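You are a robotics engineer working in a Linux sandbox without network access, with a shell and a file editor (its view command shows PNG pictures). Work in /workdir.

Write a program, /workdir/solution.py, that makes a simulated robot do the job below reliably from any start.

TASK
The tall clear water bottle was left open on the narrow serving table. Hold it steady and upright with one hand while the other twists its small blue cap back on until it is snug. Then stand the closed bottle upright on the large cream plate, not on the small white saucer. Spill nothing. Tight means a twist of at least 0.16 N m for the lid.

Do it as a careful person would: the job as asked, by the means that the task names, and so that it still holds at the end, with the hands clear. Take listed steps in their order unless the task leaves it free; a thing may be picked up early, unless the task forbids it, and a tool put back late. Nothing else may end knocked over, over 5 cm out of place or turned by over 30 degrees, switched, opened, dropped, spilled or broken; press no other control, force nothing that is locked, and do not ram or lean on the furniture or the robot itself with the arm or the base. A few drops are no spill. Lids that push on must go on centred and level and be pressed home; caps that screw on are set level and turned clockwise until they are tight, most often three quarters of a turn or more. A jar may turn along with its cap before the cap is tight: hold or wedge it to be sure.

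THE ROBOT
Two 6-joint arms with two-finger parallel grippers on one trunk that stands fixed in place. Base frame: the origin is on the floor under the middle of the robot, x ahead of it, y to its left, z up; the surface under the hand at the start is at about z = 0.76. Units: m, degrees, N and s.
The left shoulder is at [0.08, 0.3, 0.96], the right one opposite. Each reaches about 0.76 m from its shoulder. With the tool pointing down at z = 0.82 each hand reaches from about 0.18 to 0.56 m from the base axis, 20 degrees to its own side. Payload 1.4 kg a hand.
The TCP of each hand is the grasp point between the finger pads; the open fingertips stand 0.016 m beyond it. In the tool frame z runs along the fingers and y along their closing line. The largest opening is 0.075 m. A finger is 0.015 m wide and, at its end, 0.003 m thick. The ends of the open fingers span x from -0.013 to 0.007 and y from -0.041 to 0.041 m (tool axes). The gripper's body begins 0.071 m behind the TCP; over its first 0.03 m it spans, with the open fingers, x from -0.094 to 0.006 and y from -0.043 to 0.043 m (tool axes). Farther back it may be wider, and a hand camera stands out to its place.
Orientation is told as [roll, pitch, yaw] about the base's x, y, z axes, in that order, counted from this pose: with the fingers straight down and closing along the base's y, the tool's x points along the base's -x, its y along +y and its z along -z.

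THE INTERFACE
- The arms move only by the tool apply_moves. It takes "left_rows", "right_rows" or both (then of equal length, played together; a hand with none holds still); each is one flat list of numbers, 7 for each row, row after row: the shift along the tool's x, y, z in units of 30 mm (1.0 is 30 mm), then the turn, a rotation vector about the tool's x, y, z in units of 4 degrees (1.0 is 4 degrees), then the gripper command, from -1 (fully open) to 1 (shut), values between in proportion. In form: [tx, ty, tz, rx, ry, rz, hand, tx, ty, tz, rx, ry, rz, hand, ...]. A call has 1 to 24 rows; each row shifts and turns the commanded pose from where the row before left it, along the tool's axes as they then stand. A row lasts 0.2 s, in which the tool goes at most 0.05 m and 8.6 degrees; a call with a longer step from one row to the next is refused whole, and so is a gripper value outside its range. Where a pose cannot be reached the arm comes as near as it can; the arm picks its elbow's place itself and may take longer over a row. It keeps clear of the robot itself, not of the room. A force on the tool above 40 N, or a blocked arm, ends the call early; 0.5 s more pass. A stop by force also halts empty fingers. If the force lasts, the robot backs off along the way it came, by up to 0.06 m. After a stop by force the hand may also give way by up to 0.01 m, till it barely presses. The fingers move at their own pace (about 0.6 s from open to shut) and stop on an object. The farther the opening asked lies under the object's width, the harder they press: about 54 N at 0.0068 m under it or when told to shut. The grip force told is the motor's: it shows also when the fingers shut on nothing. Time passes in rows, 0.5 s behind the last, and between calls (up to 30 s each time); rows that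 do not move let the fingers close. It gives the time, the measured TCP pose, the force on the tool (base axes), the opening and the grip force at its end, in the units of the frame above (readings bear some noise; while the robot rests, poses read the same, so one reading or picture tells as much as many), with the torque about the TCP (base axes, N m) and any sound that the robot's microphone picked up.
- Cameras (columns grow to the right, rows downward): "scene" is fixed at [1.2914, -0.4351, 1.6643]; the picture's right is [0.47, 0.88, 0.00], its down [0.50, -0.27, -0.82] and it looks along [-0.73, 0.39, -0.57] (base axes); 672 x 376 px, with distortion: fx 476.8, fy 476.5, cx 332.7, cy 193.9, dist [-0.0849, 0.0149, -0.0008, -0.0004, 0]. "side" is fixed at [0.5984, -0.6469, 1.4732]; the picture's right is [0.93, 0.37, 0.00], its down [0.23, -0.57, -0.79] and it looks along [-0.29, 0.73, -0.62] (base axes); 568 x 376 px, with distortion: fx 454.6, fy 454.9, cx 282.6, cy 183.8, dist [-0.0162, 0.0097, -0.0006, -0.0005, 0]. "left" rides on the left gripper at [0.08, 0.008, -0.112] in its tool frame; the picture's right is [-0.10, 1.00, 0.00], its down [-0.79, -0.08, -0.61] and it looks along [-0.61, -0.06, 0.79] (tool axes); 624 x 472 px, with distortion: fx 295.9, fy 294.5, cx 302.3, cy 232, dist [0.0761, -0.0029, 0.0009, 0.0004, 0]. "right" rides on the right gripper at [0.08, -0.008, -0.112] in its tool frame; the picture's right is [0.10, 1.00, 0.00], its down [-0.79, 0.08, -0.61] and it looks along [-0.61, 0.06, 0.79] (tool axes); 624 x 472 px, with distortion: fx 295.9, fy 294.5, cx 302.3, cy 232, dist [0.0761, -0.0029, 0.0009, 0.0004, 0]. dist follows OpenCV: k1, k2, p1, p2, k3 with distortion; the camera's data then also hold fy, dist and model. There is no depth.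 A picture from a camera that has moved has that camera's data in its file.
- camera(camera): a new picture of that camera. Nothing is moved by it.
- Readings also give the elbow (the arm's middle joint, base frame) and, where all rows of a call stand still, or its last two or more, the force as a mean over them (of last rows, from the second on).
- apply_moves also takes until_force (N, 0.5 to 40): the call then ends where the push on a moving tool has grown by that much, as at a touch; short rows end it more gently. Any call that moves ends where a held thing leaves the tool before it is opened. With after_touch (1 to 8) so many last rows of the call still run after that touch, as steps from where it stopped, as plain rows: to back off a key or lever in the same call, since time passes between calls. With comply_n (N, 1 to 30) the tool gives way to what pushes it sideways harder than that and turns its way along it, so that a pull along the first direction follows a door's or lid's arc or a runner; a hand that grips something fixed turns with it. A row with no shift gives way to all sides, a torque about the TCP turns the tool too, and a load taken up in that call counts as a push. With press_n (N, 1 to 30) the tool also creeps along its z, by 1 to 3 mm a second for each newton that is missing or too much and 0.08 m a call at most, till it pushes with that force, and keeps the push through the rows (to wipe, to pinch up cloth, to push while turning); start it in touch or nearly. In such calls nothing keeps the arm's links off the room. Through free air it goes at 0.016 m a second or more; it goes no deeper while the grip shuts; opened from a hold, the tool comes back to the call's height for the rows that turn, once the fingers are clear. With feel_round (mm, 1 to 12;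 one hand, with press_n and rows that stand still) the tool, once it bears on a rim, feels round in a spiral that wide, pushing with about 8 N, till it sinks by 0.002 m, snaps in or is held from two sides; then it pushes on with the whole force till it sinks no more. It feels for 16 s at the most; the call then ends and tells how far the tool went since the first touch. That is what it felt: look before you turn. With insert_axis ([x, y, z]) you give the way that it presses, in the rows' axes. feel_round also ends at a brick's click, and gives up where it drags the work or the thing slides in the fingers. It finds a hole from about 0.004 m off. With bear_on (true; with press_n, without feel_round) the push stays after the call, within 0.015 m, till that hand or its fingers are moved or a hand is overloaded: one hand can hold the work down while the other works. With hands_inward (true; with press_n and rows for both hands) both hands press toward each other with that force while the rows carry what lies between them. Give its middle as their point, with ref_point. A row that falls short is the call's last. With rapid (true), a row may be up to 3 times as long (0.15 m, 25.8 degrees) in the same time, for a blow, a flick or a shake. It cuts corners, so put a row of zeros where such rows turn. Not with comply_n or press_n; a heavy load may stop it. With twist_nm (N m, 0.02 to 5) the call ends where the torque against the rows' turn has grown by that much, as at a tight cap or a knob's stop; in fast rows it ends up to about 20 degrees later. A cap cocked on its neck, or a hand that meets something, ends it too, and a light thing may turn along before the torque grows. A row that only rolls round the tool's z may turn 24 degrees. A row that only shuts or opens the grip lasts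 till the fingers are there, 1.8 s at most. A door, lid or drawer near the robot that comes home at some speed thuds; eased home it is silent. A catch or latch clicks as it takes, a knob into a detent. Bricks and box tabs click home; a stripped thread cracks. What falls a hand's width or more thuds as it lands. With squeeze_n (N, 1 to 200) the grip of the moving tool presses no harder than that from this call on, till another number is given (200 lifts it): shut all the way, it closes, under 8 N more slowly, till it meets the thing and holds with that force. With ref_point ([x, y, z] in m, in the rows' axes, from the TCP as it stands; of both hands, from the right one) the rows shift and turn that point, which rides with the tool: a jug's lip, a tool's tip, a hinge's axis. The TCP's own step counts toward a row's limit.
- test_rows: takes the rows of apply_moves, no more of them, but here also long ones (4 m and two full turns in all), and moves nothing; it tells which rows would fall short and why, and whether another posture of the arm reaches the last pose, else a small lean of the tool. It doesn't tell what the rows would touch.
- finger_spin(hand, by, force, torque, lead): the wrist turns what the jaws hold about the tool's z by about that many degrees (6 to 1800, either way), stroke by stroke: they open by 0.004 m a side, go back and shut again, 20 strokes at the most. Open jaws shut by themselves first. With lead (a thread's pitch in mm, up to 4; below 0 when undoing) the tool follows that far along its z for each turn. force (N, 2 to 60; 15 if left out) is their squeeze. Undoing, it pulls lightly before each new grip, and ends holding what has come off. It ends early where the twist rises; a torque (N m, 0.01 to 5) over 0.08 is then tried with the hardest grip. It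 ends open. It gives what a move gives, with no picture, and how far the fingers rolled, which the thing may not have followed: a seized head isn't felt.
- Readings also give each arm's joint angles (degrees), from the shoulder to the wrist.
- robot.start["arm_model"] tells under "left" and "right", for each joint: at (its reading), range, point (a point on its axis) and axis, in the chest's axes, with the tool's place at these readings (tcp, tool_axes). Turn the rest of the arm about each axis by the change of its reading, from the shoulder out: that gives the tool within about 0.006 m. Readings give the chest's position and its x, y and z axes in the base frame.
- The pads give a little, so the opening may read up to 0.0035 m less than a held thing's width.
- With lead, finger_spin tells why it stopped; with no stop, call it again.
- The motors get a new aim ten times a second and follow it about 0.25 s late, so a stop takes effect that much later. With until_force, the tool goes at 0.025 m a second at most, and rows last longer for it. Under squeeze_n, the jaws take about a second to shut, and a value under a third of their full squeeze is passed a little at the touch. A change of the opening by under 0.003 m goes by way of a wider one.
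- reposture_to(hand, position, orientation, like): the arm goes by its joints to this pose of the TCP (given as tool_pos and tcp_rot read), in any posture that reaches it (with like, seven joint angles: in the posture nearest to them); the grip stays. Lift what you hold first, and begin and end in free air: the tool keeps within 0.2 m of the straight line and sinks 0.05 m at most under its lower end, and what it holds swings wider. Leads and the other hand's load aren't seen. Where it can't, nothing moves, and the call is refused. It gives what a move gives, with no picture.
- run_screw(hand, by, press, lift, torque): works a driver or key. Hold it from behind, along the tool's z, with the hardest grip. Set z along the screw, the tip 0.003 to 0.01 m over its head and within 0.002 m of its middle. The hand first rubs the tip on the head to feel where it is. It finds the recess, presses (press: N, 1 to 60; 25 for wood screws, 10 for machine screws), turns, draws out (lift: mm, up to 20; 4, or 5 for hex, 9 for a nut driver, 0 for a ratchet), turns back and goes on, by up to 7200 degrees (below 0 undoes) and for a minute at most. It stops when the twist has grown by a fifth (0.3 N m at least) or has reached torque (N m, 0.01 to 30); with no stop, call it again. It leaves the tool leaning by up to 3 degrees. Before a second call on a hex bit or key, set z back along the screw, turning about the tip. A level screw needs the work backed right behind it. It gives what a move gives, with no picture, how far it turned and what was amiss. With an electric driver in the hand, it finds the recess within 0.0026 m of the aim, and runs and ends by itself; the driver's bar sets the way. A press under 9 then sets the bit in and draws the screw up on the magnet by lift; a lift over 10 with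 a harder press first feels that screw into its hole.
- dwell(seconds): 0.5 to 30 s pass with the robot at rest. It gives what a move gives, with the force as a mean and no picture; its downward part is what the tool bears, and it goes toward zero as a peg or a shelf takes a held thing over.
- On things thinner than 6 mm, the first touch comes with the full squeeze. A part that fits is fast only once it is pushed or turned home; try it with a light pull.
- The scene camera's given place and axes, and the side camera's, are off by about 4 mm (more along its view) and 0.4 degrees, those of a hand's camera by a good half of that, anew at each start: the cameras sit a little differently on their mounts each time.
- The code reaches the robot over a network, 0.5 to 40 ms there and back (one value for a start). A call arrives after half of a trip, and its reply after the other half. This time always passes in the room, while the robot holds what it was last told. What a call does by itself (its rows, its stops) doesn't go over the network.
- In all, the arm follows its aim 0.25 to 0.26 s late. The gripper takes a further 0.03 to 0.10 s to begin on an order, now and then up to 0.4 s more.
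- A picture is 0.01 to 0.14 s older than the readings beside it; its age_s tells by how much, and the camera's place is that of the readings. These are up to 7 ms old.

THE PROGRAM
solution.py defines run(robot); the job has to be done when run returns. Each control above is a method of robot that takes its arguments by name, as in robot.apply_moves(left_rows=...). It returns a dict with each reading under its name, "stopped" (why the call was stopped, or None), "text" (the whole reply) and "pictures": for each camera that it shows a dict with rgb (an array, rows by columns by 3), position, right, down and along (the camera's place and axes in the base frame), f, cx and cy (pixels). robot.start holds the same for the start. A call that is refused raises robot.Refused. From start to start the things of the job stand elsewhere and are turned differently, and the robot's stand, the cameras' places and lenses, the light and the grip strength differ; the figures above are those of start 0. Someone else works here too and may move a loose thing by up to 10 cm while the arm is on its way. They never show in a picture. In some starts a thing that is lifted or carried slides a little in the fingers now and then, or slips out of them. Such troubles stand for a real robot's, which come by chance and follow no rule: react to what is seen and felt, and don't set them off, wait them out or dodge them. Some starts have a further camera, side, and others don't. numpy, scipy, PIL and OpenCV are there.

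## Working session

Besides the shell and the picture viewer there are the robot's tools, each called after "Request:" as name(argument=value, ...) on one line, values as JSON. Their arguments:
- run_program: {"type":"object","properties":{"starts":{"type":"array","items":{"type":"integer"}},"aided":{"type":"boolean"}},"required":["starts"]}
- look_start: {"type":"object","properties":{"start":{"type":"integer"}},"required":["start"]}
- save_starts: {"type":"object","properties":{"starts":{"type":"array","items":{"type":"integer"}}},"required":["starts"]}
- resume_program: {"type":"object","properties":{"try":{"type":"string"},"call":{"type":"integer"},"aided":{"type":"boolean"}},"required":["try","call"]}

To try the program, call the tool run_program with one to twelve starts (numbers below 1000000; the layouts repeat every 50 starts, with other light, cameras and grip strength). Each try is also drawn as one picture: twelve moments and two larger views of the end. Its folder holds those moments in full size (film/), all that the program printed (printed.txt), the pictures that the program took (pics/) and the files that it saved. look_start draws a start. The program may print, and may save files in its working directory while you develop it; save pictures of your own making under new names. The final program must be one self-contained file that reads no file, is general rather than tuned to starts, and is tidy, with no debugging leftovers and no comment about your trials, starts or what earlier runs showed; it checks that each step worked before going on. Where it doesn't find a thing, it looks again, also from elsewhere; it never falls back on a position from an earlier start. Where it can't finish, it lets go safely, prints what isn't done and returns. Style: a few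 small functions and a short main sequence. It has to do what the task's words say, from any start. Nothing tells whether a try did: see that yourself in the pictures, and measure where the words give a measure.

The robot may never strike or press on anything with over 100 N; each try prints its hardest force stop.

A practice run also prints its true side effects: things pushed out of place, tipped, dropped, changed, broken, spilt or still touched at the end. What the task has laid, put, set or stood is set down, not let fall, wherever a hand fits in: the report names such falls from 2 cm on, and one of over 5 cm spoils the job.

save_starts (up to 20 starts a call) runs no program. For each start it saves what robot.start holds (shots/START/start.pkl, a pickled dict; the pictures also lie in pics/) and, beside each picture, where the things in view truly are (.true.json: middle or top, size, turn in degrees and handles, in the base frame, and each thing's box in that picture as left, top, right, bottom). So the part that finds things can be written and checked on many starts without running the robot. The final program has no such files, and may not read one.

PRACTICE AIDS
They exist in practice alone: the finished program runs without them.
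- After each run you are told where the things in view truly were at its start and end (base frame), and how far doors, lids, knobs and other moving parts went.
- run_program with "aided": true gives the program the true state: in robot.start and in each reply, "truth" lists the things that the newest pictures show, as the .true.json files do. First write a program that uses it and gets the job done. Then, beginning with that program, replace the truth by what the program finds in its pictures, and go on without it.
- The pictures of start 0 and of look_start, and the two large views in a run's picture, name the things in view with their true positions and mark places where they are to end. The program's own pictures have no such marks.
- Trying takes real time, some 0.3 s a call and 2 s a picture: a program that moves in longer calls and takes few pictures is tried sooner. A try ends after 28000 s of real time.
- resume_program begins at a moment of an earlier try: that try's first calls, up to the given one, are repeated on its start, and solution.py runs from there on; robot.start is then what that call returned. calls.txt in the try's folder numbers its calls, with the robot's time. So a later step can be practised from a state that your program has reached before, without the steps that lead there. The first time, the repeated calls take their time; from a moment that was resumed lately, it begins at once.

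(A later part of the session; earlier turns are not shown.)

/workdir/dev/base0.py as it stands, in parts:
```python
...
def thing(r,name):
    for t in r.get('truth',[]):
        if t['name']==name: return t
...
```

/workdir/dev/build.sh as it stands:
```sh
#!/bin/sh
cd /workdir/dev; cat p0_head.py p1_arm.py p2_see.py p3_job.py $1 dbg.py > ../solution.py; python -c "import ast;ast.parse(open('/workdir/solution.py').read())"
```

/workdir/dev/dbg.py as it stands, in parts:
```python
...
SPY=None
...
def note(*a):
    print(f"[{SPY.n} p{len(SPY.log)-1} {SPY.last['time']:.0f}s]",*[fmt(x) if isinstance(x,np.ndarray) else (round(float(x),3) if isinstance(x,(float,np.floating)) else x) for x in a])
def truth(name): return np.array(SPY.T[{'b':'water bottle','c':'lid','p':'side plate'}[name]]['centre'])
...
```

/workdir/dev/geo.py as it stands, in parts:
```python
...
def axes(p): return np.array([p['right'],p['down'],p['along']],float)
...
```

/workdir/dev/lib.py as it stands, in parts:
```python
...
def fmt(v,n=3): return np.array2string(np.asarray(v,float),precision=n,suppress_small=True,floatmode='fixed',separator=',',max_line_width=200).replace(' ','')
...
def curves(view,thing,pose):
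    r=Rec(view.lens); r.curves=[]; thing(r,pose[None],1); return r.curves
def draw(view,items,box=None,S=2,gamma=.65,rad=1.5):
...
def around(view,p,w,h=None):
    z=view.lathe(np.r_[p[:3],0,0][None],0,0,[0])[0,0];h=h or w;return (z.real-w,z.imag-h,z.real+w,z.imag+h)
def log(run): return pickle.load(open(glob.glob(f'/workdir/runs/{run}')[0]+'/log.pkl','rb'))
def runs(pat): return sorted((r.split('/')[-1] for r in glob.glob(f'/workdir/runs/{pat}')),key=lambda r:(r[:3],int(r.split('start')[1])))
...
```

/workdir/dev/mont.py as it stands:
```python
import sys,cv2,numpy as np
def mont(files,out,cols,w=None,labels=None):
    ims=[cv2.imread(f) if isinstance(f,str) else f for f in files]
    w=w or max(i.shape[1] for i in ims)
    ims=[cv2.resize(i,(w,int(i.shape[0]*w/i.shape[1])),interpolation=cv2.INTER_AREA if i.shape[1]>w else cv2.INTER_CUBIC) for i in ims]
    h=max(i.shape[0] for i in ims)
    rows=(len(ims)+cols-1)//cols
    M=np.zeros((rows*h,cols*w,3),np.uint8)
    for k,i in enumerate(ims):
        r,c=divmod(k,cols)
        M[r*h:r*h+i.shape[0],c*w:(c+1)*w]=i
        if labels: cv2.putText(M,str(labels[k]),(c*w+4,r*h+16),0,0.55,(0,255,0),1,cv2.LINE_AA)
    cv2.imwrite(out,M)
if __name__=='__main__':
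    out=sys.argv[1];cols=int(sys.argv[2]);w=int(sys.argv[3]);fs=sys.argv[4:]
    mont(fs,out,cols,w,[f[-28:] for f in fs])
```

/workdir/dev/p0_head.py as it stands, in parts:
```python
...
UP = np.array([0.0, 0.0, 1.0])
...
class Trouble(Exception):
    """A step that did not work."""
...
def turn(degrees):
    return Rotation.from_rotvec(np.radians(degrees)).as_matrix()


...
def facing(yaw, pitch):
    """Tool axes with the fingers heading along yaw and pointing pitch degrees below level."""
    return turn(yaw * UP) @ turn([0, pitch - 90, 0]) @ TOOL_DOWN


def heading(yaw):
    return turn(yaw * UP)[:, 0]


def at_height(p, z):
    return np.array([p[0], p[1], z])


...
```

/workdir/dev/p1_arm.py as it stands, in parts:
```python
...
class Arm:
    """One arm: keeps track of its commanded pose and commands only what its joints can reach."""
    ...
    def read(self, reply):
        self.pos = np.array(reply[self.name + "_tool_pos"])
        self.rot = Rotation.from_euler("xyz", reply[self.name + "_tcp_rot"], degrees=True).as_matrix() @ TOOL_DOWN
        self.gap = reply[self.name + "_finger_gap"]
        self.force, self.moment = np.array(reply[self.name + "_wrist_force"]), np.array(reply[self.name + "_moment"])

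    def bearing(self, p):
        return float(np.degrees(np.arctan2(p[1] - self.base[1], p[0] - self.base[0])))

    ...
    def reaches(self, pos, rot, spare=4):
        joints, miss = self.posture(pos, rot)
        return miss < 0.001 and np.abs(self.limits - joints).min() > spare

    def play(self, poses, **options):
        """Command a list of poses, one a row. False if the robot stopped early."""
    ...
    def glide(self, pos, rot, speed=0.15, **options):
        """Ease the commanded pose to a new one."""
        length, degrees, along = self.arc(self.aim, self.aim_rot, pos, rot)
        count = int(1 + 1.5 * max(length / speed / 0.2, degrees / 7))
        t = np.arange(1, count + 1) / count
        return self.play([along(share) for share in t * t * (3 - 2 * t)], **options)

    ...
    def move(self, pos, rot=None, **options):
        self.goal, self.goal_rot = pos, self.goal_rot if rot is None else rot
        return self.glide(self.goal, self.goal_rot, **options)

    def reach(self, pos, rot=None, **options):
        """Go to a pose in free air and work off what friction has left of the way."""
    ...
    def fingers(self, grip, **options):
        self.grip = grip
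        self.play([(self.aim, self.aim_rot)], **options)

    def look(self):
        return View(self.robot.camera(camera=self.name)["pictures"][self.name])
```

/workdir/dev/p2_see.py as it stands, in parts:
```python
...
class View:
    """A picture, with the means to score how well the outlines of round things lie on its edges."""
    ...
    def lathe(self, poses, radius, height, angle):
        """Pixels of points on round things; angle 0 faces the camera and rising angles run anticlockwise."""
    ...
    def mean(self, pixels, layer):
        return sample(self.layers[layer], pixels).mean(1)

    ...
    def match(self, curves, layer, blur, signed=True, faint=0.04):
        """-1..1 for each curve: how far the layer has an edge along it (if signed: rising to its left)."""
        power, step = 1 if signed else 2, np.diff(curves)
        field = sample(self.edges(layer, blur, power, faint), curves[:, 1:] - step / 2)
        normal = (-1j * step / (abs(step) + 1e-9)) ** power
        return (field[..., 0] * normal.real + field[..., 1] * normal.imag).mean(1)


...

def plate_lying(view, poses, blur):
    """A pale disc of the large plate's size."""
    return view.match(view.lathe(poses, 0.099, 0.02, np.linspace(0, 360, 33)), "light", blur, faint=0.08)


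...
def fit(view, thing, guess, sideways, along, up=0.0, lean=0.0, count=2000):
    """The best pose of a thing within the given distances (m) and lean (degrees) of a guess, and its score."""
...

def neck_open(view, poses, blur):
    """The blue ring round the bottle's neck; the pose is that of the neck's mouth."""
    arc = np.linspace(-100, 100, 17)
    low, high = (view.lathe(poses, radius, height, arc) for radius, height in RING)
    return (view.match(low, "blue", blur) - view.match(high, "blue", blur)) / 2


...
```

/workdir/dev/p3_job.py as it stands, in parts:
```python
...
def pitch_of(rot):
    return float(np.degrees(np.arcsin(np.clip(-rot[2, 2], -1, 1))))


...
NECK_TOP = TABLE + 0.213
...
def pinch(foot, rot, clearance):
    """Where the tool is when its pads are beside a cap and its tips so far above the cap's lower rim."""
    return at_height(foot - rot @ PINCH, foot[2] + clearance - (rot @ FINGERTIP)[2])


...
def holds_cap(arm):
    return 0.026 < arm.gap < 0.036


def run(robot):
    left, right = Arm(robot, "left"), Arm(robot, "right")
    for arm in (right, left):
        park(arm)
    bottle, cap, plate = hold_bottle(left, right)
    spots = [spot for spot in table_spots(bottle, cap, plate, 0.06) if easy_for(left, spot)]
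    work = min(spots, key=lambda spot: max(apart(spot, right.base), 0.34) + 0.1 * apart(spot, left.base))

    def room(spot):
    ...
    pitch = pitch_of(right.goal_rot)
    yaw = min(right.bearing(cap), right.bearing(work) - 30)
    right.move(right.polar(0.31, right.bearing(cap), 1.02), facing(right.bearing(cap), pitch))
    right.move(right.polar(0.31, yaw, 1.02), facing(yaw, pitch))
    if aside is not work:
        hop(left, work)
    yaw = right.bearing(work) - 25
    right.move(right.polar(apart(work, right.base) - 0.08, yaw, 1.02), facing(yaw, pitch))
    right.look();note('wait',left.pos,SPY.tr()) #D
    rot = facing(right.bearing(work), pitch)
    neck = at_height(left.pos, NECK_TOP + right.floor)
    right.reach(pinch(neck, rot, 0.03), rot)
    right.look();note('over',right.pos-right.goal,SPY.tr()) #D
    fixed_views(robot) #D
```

View /workdir/dev/o.png

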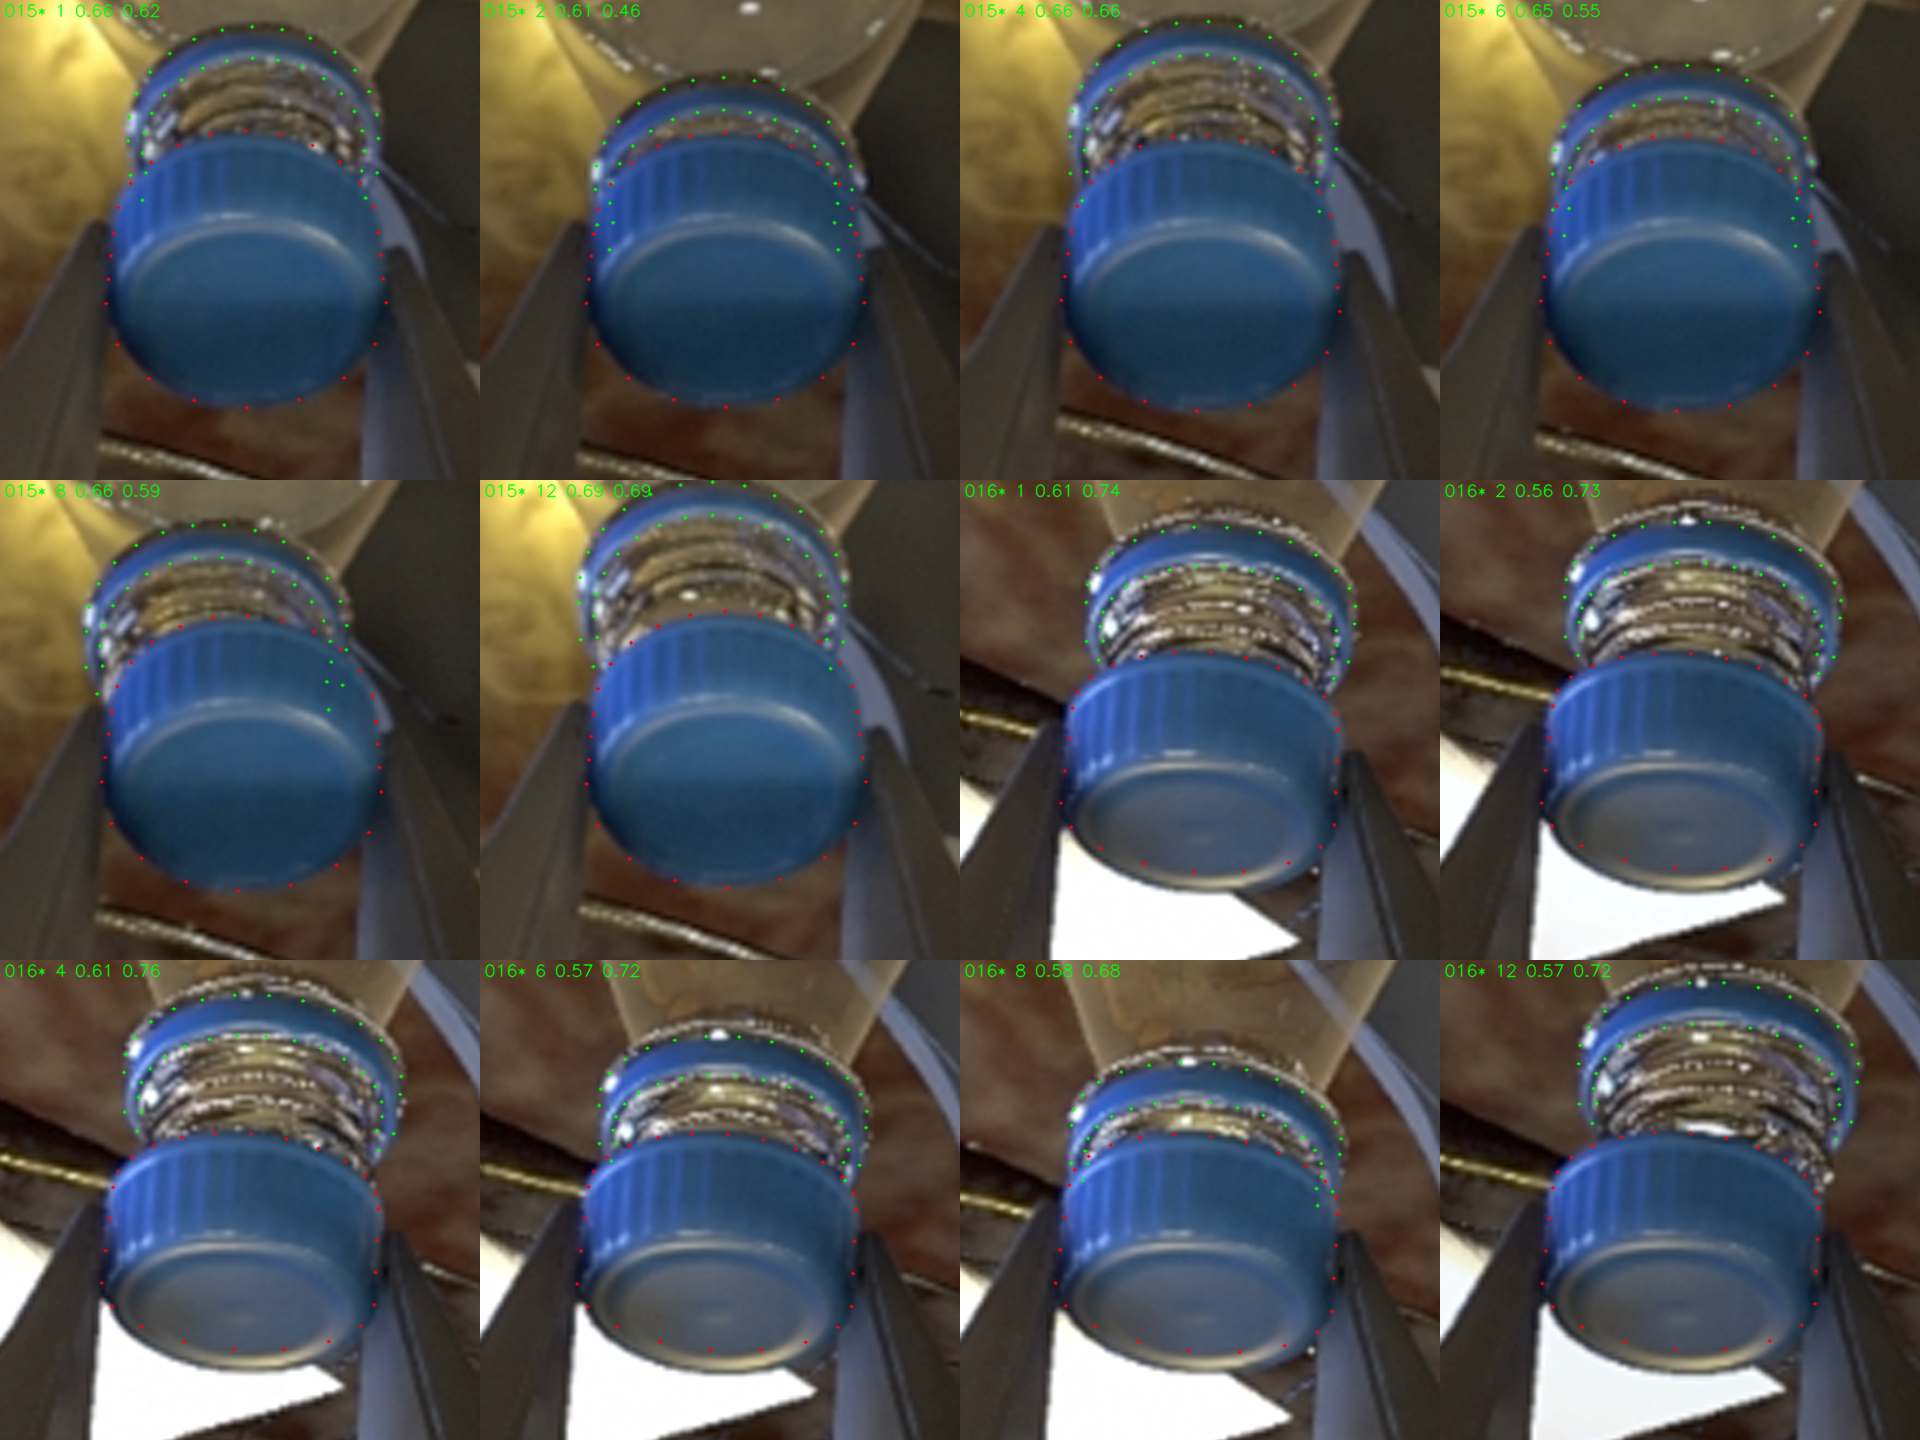

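```bash
cd /workdir/dev; python - <<'EOF'
s=open('p2_see.py').read()
a=s.index('\n\ndef neck_open');s=s[:a]
a=s.index('def plate_lying')
s=s[:a]+'''def drum(view, poses, blur, radius, low, high):
    """The near lower rim and the sides of a blue cylinder."""
    angle = np.r_[-115, -100, [-85] * 3, np.linspace(-85, 85, 13), [85] * 3, 100, 115]
    height = np.interp(range(len(angle)), [2, 5, 17, 20], [high, low, low, high])
    return view.match(view.lathe(poses, radius, height, angle), "tint", blur, faint=0.15)


def cap_held(view, poses, blur):
    return drum(view, poses, blur, 0.0154, 0, 0.012)


def neck_open(view, poses, blur):
    """The blue ring round the bottle's neck; the pose is that of the mouth above it."""
    inner = view.lathe(poses, 0.0139, -0.0095, np.linspace(-100, 100, 17))
    return (drum(view, poses, blur, 0.016, -0.013, -0.0095) - view.match(inner, "tint", blur, faint=0.15)) / 2


def neck_capped(view, poses, blur):
    """The ring and the cap above it; the pose is that of the mouth."""
    return drum(view, poses, blur, 0.0157, -0.013, 0.004)


'''+s[a:]
open('p2_see.py','w').write(s)
EOF
cat > t13.py <<'EOF'
from lib import *
def tr(r,n): return np.array([x for x in r['truth'] if x['name']==n][0]['centre'])
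if __name__=='__main__':
  for run,idx,n0 in (('015*',range(19),[.0005,.0005,0]),('016*',range(19),[0,.0015,0])):
    L=log(run);r=L[0][2];v=View(r['pictures']['right']);c=tr(r,'lid')-.0065*UP
    pos=lambda r:np.array(r['reply']['right_tool_pos'])
    pc,sc=fit(v,cap_held,np.r_[c,0,0],.015,.015,.015);off=pc-np.r_[pos(r),0,0]
    E=[];F=[]
    for i in idx:
        r=L[i][2];v=View(r['pictures']['right']);b=tr(r,'water bottle')+.1065*UP+n0;c=tr(r,'lid')-.0065*UP
        pc,sc=fit(v,cap_held,np.r_[pos(r),0,0]+off,.003,.003,.003,count=500)
        p,s=fit(v,neck_open,np.r_[pc[:3]+b-c,0,0],.01,.01,.01,count=1000)
        q,s2=fit(v,neck_open,np.r_[pc[:3]+b-c,0,0]*[1,1,0,1,1]+[0,0,pc[2],0,0],.008,.008,count=500)
        rest=abs((c-b)[2])<.002
        E.append((pc-p)[:3]-c+b)
        if rest:F.append((pc-q)[:2]-(c-b)[:2])
        print(run,i,'%.2f %.2f'%(sc,s),'true',fmt((c-b)*1e3,0),'err',fmt(E[-1]*1e3,1),'off',fmt((pc[:3]-pos(r))*1e3,1),fmt(F[-1]*1e3,1) if rest else '')
    print(fmt(np.median(E,0)*1e3,1),fmt(np.median(F,0)*1e3,1),fmt(np.std(F,0)*1e3,1))
EOF
timeout 300 python t13.py
```

```text
015* 0 0.68 0.65 true [-10.,-9.,27.] err [1.9,0.6,-1.5] off [2.1,-0.7,-19.9] 
015* 1 0.64 0.64 true [-1.,-1.,7.] err [1.7,0.8,-1.1] off [2.2,-1.0,-20.1] 
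015* 2 0.64 0.46 true [1.,1.,-7.] err [-3.9,-2.1,0.3] off [-0.6,-3.1,-23.0] 
015* 3 0.66 0.67 true [3.,2.,7.] err [0.8,2.1,-1.0] off [2.6,-0.7,-20.2] 
015* 4 0.64 0.67 true [5.,2.,0.] err [1.0,2.1,-1.8] off [3.3,-0.6,-20.6] [-0.0,1.6]
015* 5 0.63 0.60 true [-3.,-2.,7.] err [0.1,1.2,-0.1] off [2.0,-1.1,-19.7] 
015* 6 0.62 0.55 true [-1.,-1.,-1.] err [1.0,1.3,-0.3] off [2.5,-0.7,-19.8] [0.3,0.9]
015* 7 0.65 0.63 true [-1.,3.,8.] err [-0.0,1.6,-0.6] off [2.2,-0.8,-19.3] 
015* 8 0.64 0.59 true [1.,4.,0.] err [-0.1,1.0,-0.3] off [2.4,-1.0,-19.7] [-0.3,0.9]
015* 9 0.69 0.64 true [2.,-3.,5.] err [1.8,1.7,-1.1] off [2.4,-1.0,-20.5] 
015* 10 0.63 0.56 true [2.,-4.,0.] err [2.6,3.0,-4.0] off [2.9,-0.6,-20.5] [0.5,1.7]
015* 11 0.64 0.66 true [3.,3.,7.] err [1.4,1.5,0.1] off [2.4,-1.0,-20.2] 
015* 12 0.67 0.68 true [6.,5.,0.] err [0.6,1.6,-1.6] off [2.9,-0.5,-20.5] [-0.2,1.2]
015* 13 0.64 0.57 true [-4.,-4.,7.] err [0.7,1.0,0.1] off [2.3,-1.2,-19.7] 
015* 14 0.66 0.45 true [-3.,-4.,-1.] err [-4.1,-1.2,0.6] off [0.1,-2.2,-22.0] [-4.3,-1.3]
015* 15 0.66 0.64 true [-2.,5.,8.] err [-0.0,0.9,0.9] off [1.7,-1.1,-19.1] 
015* 16 0.67 0.58 true [-2.,5.,0.] err [-0.6,0.7,2.3] off [2.4,-0.8,-19.3] [0.7,1.2]
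015* 17 0.67 0.67 true [6.,3.,5.] err [1.1,1.6,-0.1] off [2.6,-1.0,-20.1] 
015* 18 0.66 0.66 true [6.,2.,0.] err [1.5,1.7,-1.3] off [3.1,-0.5,-20.8] [0.8,1.3]
[0.8,1.3,-0.3] [0.1,1.2] [1.5,0.9]
016* 0 0.62 0.79 true [-12.,-11.,25.] err [2.4,0.9,-0.7] off [3.9,-0.3,-20.1] 
016* 1 0.63 0.75 true [0.,-2.,2.] err [3.4,1.7,-0.8] off [5.0,0.3,-20.5] 
016* 2 0.60 0.75 true [2.,-1.,0.] err [2.2,1.0,0.7] off [4.5,0.1,-20.1] [2.8,1.2]
016* 3 0.61 0.75 true [3.,1.,7.] err [3.5,0.6,-0.1] off [5.4,0.5,-20.7] 
016* 4 0.64 0.78 true [3.,1.,0.] err [2.7,0.6,0.2] off [5.5,0.5,-20.4] [2.9,0.6]
016* 5 0.63 0.75 true [-4.,-3.,7.] err [2.8,1.0,0.1] off [5.1,0.2,-20.4] 
016* 6 0.59 0.70 true [-3.,-2.,0.] err [4.2,1.1,-1.2] off [4.9,0.1,-20.3] [3.2,0.6]
016* 7 0.61 0.76 true [-1.,1.,7.] err [3.0,0.3,-1.0] off [5.2,0.2,-20.4] 
016* 8 0.62 0.64 true [0.,1.,-7.] err [3.0,0.5,0.3] off [6.2,0.6,-21.0] 
016* 9 0.62 0.78 true [1.,-5.,7.] err [3.2,-0.0,-1.2] off [5.2,0.2,-21.1] 
016* 10 0.59 0.68 true [2.,-6.,0.] err [2.0,0.2,0.1] off [3.9,-0.4,-19.0] [2.2,0.3]
016* 11 0.60 0.75 true [5.,-1.,7.] err [4.3,0.2,-2.0] off [5.9,0.5,-21.4] 
016* 12 0.59 0.73 true [6.,1.,0.] err [1.3,-0.6,0.8] off [4.1,-0.6,-19.3] [2.1,-0.3]
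016* 13 0.63 0.73 true [-5.,-4.,8.] err [2.7,0.4,-0.3] off [5.3,0.2,-20.7] 
016* 14 0.57 0.66 true [-4.,-4.,0.] err [2.3,1.0,-0.2] off [5.2,-0.0,-20.3] [2.0,0.9]
016* 15 0.62 0.75 true [-2.,3.,8.] err [3.1,1.3,-1.3] off [5.1,-0.1,-20.3] 
016* 16 0.62 0.72 true [-2.,3.,0.] err [2.7,1.4,0.1] off [4.5,0.1,-19.8] [2.7,1.4]
016* 17 0.60 0.76 true [7.,1.,7.] err [2.9,1.0,-0.8] off [5.4,0.3,-20.7] 
016* 18 0.61 0.75 true [7.,1.,0.] err [1.5,0.5,0.4] off [4.3,-0.1,-19.8] [1.8,0.7]
[2.8,0.6,-0.2] [2.5,0.7] [0.5,0.5]
```

```bash
cd /workdir/dev; sed -i 's/0.0139, -0.0095, np/0.0139, -0.011, np/; s/0.016, -0.013, -0.0095)/0.016, -0.0145, -0.011)/; s/0.0157, -0.013, 0.004)/0.0157, -0.0145, 0.004)/' p2_see.py
python - <<'EOF'
s=open('p3_job.py').read()
a=s.index('def run(robot)')
s=s[:a]+'''def find_cap_in_hand(arm, view):
    """The middle of the held cap's lower rim, in the tool's axes."""
    guess = arm.pos - pinch(np.zeros(3), arm.rot, 0.003)
    pose, score = fit(view, cap_held, np.r_[guess, 0, 0], 0.005, 0.007, 0.007)
    note('in hand',score,(pose[:3]-guess)*1e3) #D
    if score < 0.35 or not holds_cap(arm):
        raise Trouble("the cap slipped out of the hand")
    return arm.rot.T @ (pose[:3] - arm.pos)


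def find_neck(view, thing, guess, sideways, up):
    pose, score = fit(view, thing, np.r_[guess, 0, 0], sideways, sideways, up, count=int(600 + 100000 * sideways))
    note(thing.__name__,score,(pose[:3]-guess)*1e3) if up or score<.45 else 0 #D
    if score < 0.35:
        raise Trouble("the bottle's neck is not where it should be")
    return pose[:3]


def land(arm, aim):
    """Come down at a place until the cap is borne, always from the same side so that friction errs alike."""
    top = aim + 0.012 * UP
    corners = [arm.aim, at_height(arm.aim, top[2]), top + 0.01 * heading(arm.bearing(aim) + 135), top, aim]
    arm.play([(pos, arm.aim_rot) for a, b in zip(corners, corners[1:]) for pos in np.linspace(a, b, 4)[1:]])
    for _ in range(7):
        height = arm.pos[2]
        arm.glide(arm.aim - 0.004 * UP, arm.aim_rot, speed=0.025)
        if height - arm.pos[2] < 0.0015:
            return True
    return False


def next_offset(misses):
    """Given the seen offsets from the mouth at which the cap stayed on the rim, the likeliest one to fit."""
    grid = np.mgrid[-4:4.1:0.5, -4:4.1:0.5].reshape(2, -1).T / 1000

    def fits(offsets):
        return np.exp(-(np.linalg.norm(grid[:, None] - offsets, axis=2) / 0.0013) ** 4)

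    odds = np.exp(-0.5 * (grid ** 2).sum(1) / 0.0013 ** 2) * np.prod(1 - 0.9 * fits(misses), axis=1)
    return np.r_[grid[np.argmax(fits(grid) @ odds)], 0]


def seat_cap(arm, mouth):
    """Feel the height of the mouth's rim with the cap, then set it down again and again until it sinks over it."""
    view = arm.look()
    held, mouth = find_cap_in_hand(arm, view), find_neck(view, neck_open, mouth, 0.035, 0.035)
    rot = facing(arm.bearing(mouth), pitch_of(arm.goal_rot))
    for _ in range(3):
        arm.move(at_height(arm.aim, (mouth - rot @ held)[2] + 0.03))
        arm.reach(mouth - rot @ held + 0.03 * UP, rot, speed=0.08)
        view = arm.look()
        held, mouth = find_cap_in_hand(arm, view), find_neck(view, neck_open, mouth, 0.015, 0.015)
        aim, misses = arm.aim + mouth - arm.pos - arm.rot @ held + 0.005 * (heading(arm.bearing(mouth) + 90) + UP), []
        while len(misses) < 8 and land(arm, aim) and holds_cap(arm):
            cap = arm.pos + arm.rot @ held
            if misses and cap[2] < mouth[2] - 0.004:
                arm.look();note('SEATED after',len(misses),'expected',(want+aim0-aim)[:2]*1e3,'enc',(cap-mouth)*1e3,SPY.tr()) #D
                return cap + 0.0065 * UP
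            was=mouth #D
            mouth = find_neck(arm.look(), neck_open, at_height(mouth, cap[2]), 0.005, 0)
            misses.append((cap - mouth)[:2])
            note('rest',misses[-1]*1e3,'dz',(mouth-was)[2]*1e3,SPY.tr()) #D
            aim = at_height(aim + next_offset(misses) + mouth - cap, arm.aim[2] + 0.008)
            want=next_offset(misses);aim0=aim #D
    raise Trouble("the cap did not go onto the neck")


def stroke_range(arm, mouth, pitch, least):
    """The headings from which and to which the hand can turn the cap at this pitch."""
    ends = []
    for step in (5, -5):
        yaw = middle = arm.bearing(mouth)
        while abs(yaw - middle) < 70 and (step > 0 or yaw > least or pitch > 62) and arm.reaches(
                pinch(mouth, rot := facing(yaw + step, pitch), -0.005), rot, 3):
            yaw += step
        ends.append(yaw)
    return ends


def swing(arm, centre, degrees, sink=0.0, **options):
    """Turn the hand about the upright line through a point. False if the robot stopped early."""
    shares = np.linspace(0, 1, int(abs(degrees) / 6.5) + 2)[1:]
    return arm.play([(centre + turn(s * degrees * UP) @ (arm.aim - centre) - s * sink * UP, turn(s * degrees * UP) @ arm.aim_rot)
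                     for s in shares], **options)


def yaw_of(rot):
    return float(np.degrees(np.arctan2(-rot[0, 1], rot[1, 1])))


def screw_cap(arm, mouth, least):
    """Turn the seated cap clockwise, stroke by stroke, until it twice resists."""
    ranges = {pitch: stroke_range(arm, mouth, pitch, least) for pitch in range(90, 41, -6)}
    pitch = max(ranges, key=lambda pitch: min(ranges[pitch][0] - ranges[pitch][1], 110) + 0.5 * pitch)
    note('ranges',pitch,ranges[pitch]) #D
    end, turned, resisted = stroke_range(arm, mouth, pitch_of(arm.aim_rot), least)[1], 0, 0
    for _ in range(14):
        begin = yaw_of(arm.rot)
        free = swing(arm, mouth, end - yaw_of(arm.aim_rot), 0.002, twist_nm=0.22)
        turned += begin - yaw_of(arm.rot)
        resisted = 0 if free else resisted + 1 if begin - yaw_of(arm.rot) < 30 else 1
        note('stroke',free,begin - yaw_of(arm.rot),turned,arm.moment,arm.gap,SPY.tr()) #D
        arm.glide(arm.pos, arm.rot)
        arm.fingers(-0.4)
        if resisted == 2:
            return
        start, end = ranges[pitch]
        rot = facing(arm.bearing(mouth) / 2 + yaw_of(arm.rot) / 2, pitch)
        arm.glide(pinch(mouth, rot, -0.003), rot)
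        swing(arm, mouth, start - yaw_of(rot))
        rot = facing(start, pitch)
        for _ in range(2):
            mouth = find_neck(arm.look(), neck_capped, mouth, 0.006, 0.005)
            if np.linalg.norm(pinch(mouth, rot, -0.005) - arm.pos) < 0.002:
                break
            arm.reach(pinch(mouth, rot, -0.005), rot, speed=0.04)
        arm.fingers(1, squeeze_n=16)
        arm.look() #D
        mouth = arm.pos - pinch(np.zeros(3), arm.rot, -0.005)
    raise Trouble("the cap did not get tight")


'''+s[a:]
a=s.index("    right.look();note('wait'")
s=s[:a]+'''    mouth = seat_cap(right, at_height(left.pos, NECK_TOP + right.floor))
    screw_cap(right, mouth, left.yaw + 60)
    right.move(right.aim + 0.04 * UP, right.aim_rot, speed=0.06)
    right.look();note('done',SPY.tr()) #D
'''
open('p3_job.py','w').write(s)
EOF
cat > e11.py <<'EOF'
def run(robot):
    robot.start.update(robot.dwell(seconds=.5))
    right,left=Arm(robot,'right'),Arm(robot,'left');right.grip=left.grip=1
    left.yaw=yaw_of(left.rot);right.floor=0
    mouth = seat_cap(right, at_height(left.pos, NECK_TOP + right.floor))
    screw_cap(right, mouth, left.yaw + 60)
    right.move(right.aim + 0.04 * UP, right.aim_rot, speed=0.06)
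    right.look();note('done',SPY.tr()) #D
EOF
./build.sh e11.py
```

```text
(no output)
```

Request:
resume_program(try="011_start105", call=70, aided=true)

```text
start 105: the program ran to its end; ended at 195 s after 72 calls; force stops 0; side effects: water bottle is still touched; picture: runs/021_start105/film.png
truly, at the start (base frame, m): water bottle middle [0.349, -0.174, 0.866], turned -25.0 degrees; side plate middle [0.471, 0.247, 0.77], turned -7.0 degrees; lid middle [0.409, -0.29, 0.766], turned -90.0 degrees
truly, at the end (base frame, m): water bottle middle [0.364, -0.147, 0.867], turned -21.0 degrees; side plate middle [0.471, 0.247, 0.77], turned -7.0 degrees; lid middle [0.365, -0.146, 0.97], turned 30.0 degrees
[2 p0 101s] in hand 0.713 [-2.020,-1.777,0.256]
[2 p0 101s] neck_open 0.705 [3.130,1.471,-4.309]
[6 p1 107s] in hand 0.676 [-0.647,-2.533,-0.157]
[6 p1 107s] neck_open 0.691 [5.583,4.233,3.721]
[11 p2 114s] rest [-1.345,8.289] dz -1.303 B[0.367,-0.146,0.867]t1 C[0.366,-0.137,0.980]t1y-64.0
[15 p3 119s] rest [0.288,-1.039] dz -0.296 B[0.367,-0.146,0.867]t1 C[0.367,-0.146,0.980]t1y-64.0
[20 p4 126s] rest [-0.966,0.008] dz -0.182 B[0.367,-0.146,0.867]t1 C[0.366,-0.145,0.980]t1y-64.0
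[25 p5 132s] SEATED after 3 expected [0.500,1.000] enc [0.440,0.209,-6.301] B[0.367,-0.146,0.867]t1 C[0.368,-0.145,0.973]t1y-64.0
[25 p5 132s] ranges 84 [96.3709486844379, -43.6290513155621]
[26 p5 139s] stroke True 68.8 68.8 [-0.050,-0.070,0.080] 0.031 B[0.367,-0.146,0.867]t1 C[0.368,-0.145,0.972]t1y-132.0
[31 p6 147s] neck_capped 0.658 [-2.952,7.988,-3.676]
[36 p7 151s] neck_capped 0.704 [1.091,-2.324,2.012]
[43 p8 162s] stroke True 139.239 208.04 [-0.110,-0.110,0.110] 0.031 B[0.366,-0.146,0.867]t1 C[0.367,-0.145,0.971]t1y89.0
[48 p9 171s] neck_capped 0.721 [-0.364,1.446,-4.760]
[53 p10 174s] neck_capped 0.689 [0.224,0.281,-0.078]
  TEXT 56 swing 180.2 stopped in row 10 (right hand): the torque grew by the amount asked; the commanded pose is now the measured one []
[56 p11 180s] stroke False 57.567 265.607 [0.030,0.140,-0.110] 0.031 B[0.365,-0.147,0.867]t1 C[0.365,-0.145,0.970]t1y34.0
[61 p12 186s] neck_capped 0.754 [-0.957,-1.099,-1.684]
[65 p13 188s] neck_capped 0.734 [0.396,0.528,-0.784]
  TEXT 68 swing 191.9 stopped in row 3 (right hand): the torque grew by the amount asked; the commanded pose is now the measured one []
[68 p14 192s] stroke False 4.72 270.327 [0.010,0.090,-0.230] 0.031 B[0.364,-0.147,0.867]t1 C[0.365,-0.146,0.970]t1y31.0
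[72 p15 195s] done B[0.364,-0.147,0.867]t1 C[0.365,-0.146,0.970]t1y30.0
```

Request:
resume_program(try="011_start102", call=105, aided=true)

```text
start 102: the program ran to its end; ended at 263 s after 83 calls; force stops 0; side effects: water bottle is still touched; picture: runs/022_start102/film.png
truly, at the start (base frame, m): water bottle middle [0.504, -0.282, 0.866], turned 118.0 degrees; side plate middle [0.582, 0.335, 0.77], turned 47.0 degrees; lid middle [0.63, -0.293, 0.766], turned -90.0 degrees
truly, at the end (base frame, m): water bottle middle [0.507, -0.124, 0.866], turned 106.0 degrees; side plate middle [0.582, 0.335, 0.77], turned 47.0 degrees; lid middle [0.507, -0.124, 0.97], turned 23.0 degrees
[2 p0 158s] in hand 0.569 [-1.068,-1.878,-0.419]
[2 p0 158s] neck_open 0.709 [21.353,6.208,5.549]
[8 p1 168s] in hand 0.619 [-0.679,-2.294,0.552]
[8 p1 168s] neck_open 0.691 [-13.947,4.406,-4.711]
[12 p2 173s] rest [-5.699,12.656] dz -2.988 B[0.508,-0.123,0.867]t1 C[0.500,-0.110,0.979]t1y-71.0
[16 p3 179s] rest [0.257,-3.108] dz 0.315 B[0.508,-0.123,0.867]t1 C[0.507,-0.125,0.980]t2y-71.0
[20 p4 184s] rest [0.428,0.942] dz -0.391 B[0.508,-0.123,0.867]t1 C[0.507,-0.121,0.980]t2y-71.0
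[23 p5 189s] rest [-0.666,-0.489] dz 0.473 B[0.508,-0.123,0.867]t1 C[0.506,-0.122,0.980]t2y-71.0
[29 p6 196s] SEATED after 4 expected [1.000,-0.500] enc [1.201,0.510,-6.609] B[0.508,-0.123,0.867]t1 C[0.508,-0.122,0.973]t1y-71.0
[29 p6 196s] ranges 66 [71.38343701180501, -28.61656298819499]
[30 p6 201s] stroke False 44.936 44.936 [-0.090,0.040,0.070] 0.031 B[0.508,-0.124,0.867]t1 C[0.507,-0.123,0.973]t1y-116.0
[35 p7 208s] neck_capped 0.807 [-3.061,-1.425,0.810]
[40 p8 211s] neck_capped 0.779 [0.506,0.196,0.577]
[43 p9 218s] stroke True 99.118 144.054 [0.230,-0.050,0.060] 0.031 B[0.507,-0.124,0.867]t0 C[0.507,-0.123,0.971]t0y145.0
[48 p10 225s] neck_capped 0.799 [2.076,0.640,-3.197]
[52 p11 228s] neck_capped 0.803 [-0.108,0.528,0.087]
[55 p12 235s] stroke True 99.634 243.688 [0.100,0.060,0.150] 0.031 B[0.507,-0.124,0.867]t0 C[0.506,-0.125,0.970]t1y46.0
[60 p13 242s] neck_capped 0.803 [1.956,0.759,1.292]
[65 p14 245s] neck_capped 0.801 [-0.414,0.754,-0.405]
  TEXT 68 swing 249.6 stopped in row 4 (right hand): the torque grew by the amount asked; the commanded pose is now the measured one []
[68 p15 250s] stroke False 17.401 261.088 [0.100,0.120,-0.080] 0.031 B[0.507,-0.124,0.867]t0 C[0.507,-0.124,0.970]t0y29.0
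[73 p16 254s] neck_capped 0.821 [1.092,-0.272,0.538]
[76 p17 256s] neck_capped 0.794 [0.135,-0.185,0.055]
  TEXT 79 swing 259.6 stopped in row 3 (right hand): the torque grew by the amount asked; the commanded pose is now the measured one []
[79 p18 260s] stroke False 3.719 264.807 [0.040,0.150,-0.140] 0.031 B[0.507,-0.124,0.867]t0 C[0.507,-0.124,0.970]t0y23.0
[83 p19 263s] done B[0.507,-0.124,0.866]t0 C[0.507,-0.124,0.970]t0y23.0
```

```bash
cd /workdir/dev; cat > t15.py <<'EOF'
from lib import *
out=[]
for s in range(50):
    st=geo.start(s);p=geo.truth(s)['side plate']['centre'];row=str(s)
    for c in ('scene','side'):
        if c in st['pictures']:
            v=View(st['pictures'][c]);z=v.lathe(np.r_[p[:2],.76,0,0][None],.1,.02,np.arange(0,360,10))[0];h,w=v.lens['rgb'].shape[:2]
            row+=' %s %.2f'%(c[:2],np.mean((z.real>0)&(z.real<w)&(z.imag>0)&(z.imag<h)))
    out.append(row)
print(' | '.join(out))
C,st=pickle.load(open('/workdir/runs/022_start102/calls.pkl','rb'))
print([ (n,list(r)) for n,w,nm,k,r in C if n==30])
L=log('014*');ims=[];lab=[]
for t,c,r in L[1:]:
    v=View(r['pictures'][c]);ims.append(draw(v,[],None,S=1));lab.append(c)
mont(ims,'o.png',3,620,lab)
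EOF
timeout 300 python t15.py; grep -n "" ../runs/022_start102/calls.txt | sed -n '130,137p'
```

```text
0 sc 1.00 si 1.00 | 1 sc 1.00 si 1.00 | 2 sc 1.00 si 1.00 | 3 sc 1.00 si 1.00 | 4 sc 1.00 si 1.00 | 5 sc 1.00 si 1.00 | 6 sc 1.00 si 1.00 | 7 sc 1.00 si 1.00 | 8 sc 1.00 si 1.00 | 9 sc 1.00 si 1.00 | 10 sc 1.00 si 1.00 | 11 sc 1.00 si 1.00 | 12 sc 1.00 si 1.00 | 13 sc 1.00 si 1.00 | 14 sc 1.00 si 1.00 | 15 sc 1.00 si 1.00 | 16 sc 1.00 si 1.00 | 17 sc 1.00 si 1.00 | 18 sc 1.00 si 1.00 | 19 sc 1.00 si 1.00 | 20 sc 1.00 si 1.00 | 21 sc 1.00 si 1.00 | 22 sc 1.00 si 1.00 | 23 sc 1.00 si 1.00 | 24 sc 0.83 si 1.00 | 25 sc 1.00 si 1.00 | 26 sc 1.00 si 1.00 | 27 sc 1.00 si 1.00 | 28 sc 1.00 si 1.00 | 29 sc 1.00 si 1.00 | 30 sc 1.00 si 1.00 | 31 sc 1.00 si 1.00 | 32 sc 1.00 si 1.00 | 33 sc 1.00 si 1.00 | 34 sc 1.00 si 1.00 | 35 sc 1.00 si 1.00 | 36 sc 1.00 si 1.00 | 37 sc 1.00 si 1.00 | 38 sc 1.00 si 1.00 | 39 sc 1.00 si 1.00 | 40 sc 1.00 si 1.00 | 41 sc 1.00 si 1.00 | 42 sc 1.00 si 1.00 | 43 sc 1.00 si 1.00 | 44 sc 1.00 si 1.00 | 45 sc 1.00 si 1.00 | 46 sc 1.00 si 1.00 | 47 sc 1.00 si 1.00 | 48 sc 1.00 si 1.00 | 49 sc 1.00 si 1.00
[(30, ['stopped', 'time', 'left_tool_pos', 'left_tcp_rot', 'left_wrist_force', 'left_moment', 'left_finger_gap', 'left_finger_force', 'left_joint angles', 'left_elbow', 'right_tool_pos', 'right_tcp_rot', 'right_wrist_force', 'right_moment', 'right_finger_gap', 'right_finger_force', 'right_joint angles', 'right_elbow', 'right hand out of reach, approached as far as the arm can', "right joints allow a turn about the tool's z of", 'chest position', 'chest axes', 'truth'])]
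130:130 193.0 s apply_moves
131:131 194.0 s apply_moves
132:132 195.0 s apply_moves
133:133 195.9 s apply_moves
134:134 195.9 s camera
135:135 201.1 s apply_moves
136:136 201.9 s apply_moves
137:137 202.8 s apply_moves
```

View /workdir/dev/o.png

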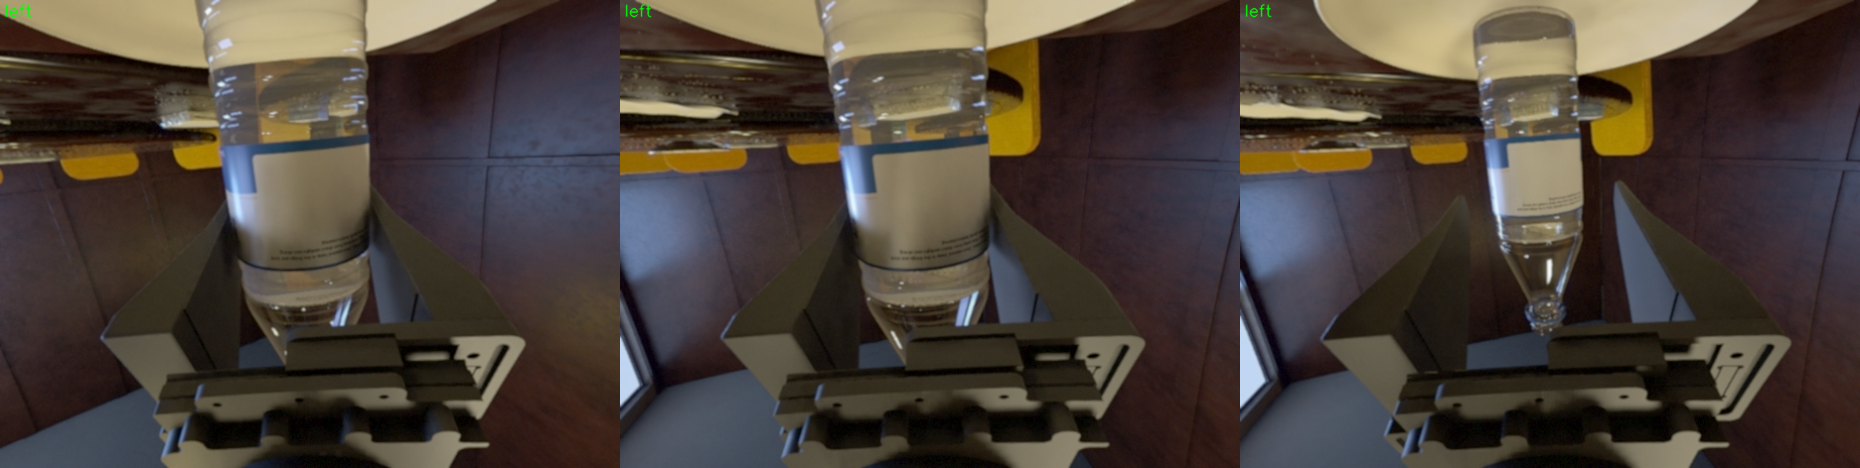

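```bash
cd /workdir/dev; cat > t16.py <<'EOF'
from lib import *
ims=[];lab=[]
for run in runs('011*'):
    P=[r for t,c,r in log(run) if t=='take_cap']
    for i,r in enumerate(P):
        v=View(r['pictures']['right']);c=at_height(r['T']['lid']['centre'],.76)
        if i==0: c0=c
        a,sa=fit(v,cap_lying,np.r_[c,0,0],.025,.025,.025,count=2500)
        b,sb=fit(v,cap_held,np.r_[c,0,0],.025,.025,.025,count=2500)
        print(run[9:],i,'%.2f'%sa,fmt((a[:3]-c)*1e3,1),'%.2f'%sb,fmt((b[:3]-c)*1e3,1))
        if run[9:] in('128','102'): ims.append(draw(v,[(curves(v,cap_held,b),(0,255,0))],around(v,b[:3],50),S=4,gamma=.8));lab.append(run[9:])
mont(ims,'o.png',5,380,lab)
EOF
timeout 300 python t16.py
```

```text
102 0 0.97 [1.2,0.4,0.7] 0.80 [-0.1,0.3,2.1]
102 1 0.97 [2.2,1.5,-1.5] 0.79 [-0.1,1.4,1.4]
102 2 0.96 [2.5,-0.2,-1.9] 0.75 [0.3,-0.2,0.2]
102 3 0.96 [2.7,-1.1,-2.0] 0.76 [-0.0,-1.2,0.5]
102 4 0.90 [5.1,-3.7,-4.7] 0.52 [1.4,-3.9,-1.9]
105 0 0.97 [4.8,-5.5,-3.9] 0.88 [0.8,-5.5,1.8]
105 1 0.97 [3.6,-4.0,-4.7] 0.79 [1.0,-4.0,1.2]
105 2 0.97 [1.6,-2.3,-1.4] 0.72 [0.9,-2.3,0.0]
105 3 0.96 [2.4,-1.9,-1.8] 0.72 [0.7,-2.1,0.7]
105 4 0.92 [4.0,-1.0,-4.2] 0.53 [2.9,-1.0,-3.1]
128 0 0.94 [-8.2,12.7,-15.8] 0.68 [-10.8,14.1,-9.7]
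128 1 0.90 [-0.9,11.7,-14.7] 0.64 [-3.7,13.2,-9.3]
128 2 0.74 [9.9,8.2,-19.2] 0.37 [19.6,1.9,-12.5]
128 3 0.72 [11.4,7.7,-18.0] 0.36 [17.1,5.8,-24.4]
128 4 0.67 [8.3,9.7,-13.0] 0.51 [5.1,11.7,-8.3]
133 0 0.98 [4.9,4.3,-4.0] 0.84 [1.3,2.9,0.7]
133 1 0.97 [2.6,4.0,-3.3] 0.79 [0.3,3.5,-0.5]
133 2 0.96 [1.2,3.2,-2.6] 0.74 [-0.1,2.7,-1.3]
133 3 0.96 [2.0,2.5,-2.9] 0.72 [-0.3,1.9,-1.1]
133 4 0.88 [3.8,3.2,-4.4] 0.51 [1.4,2.6,-3.0]
```

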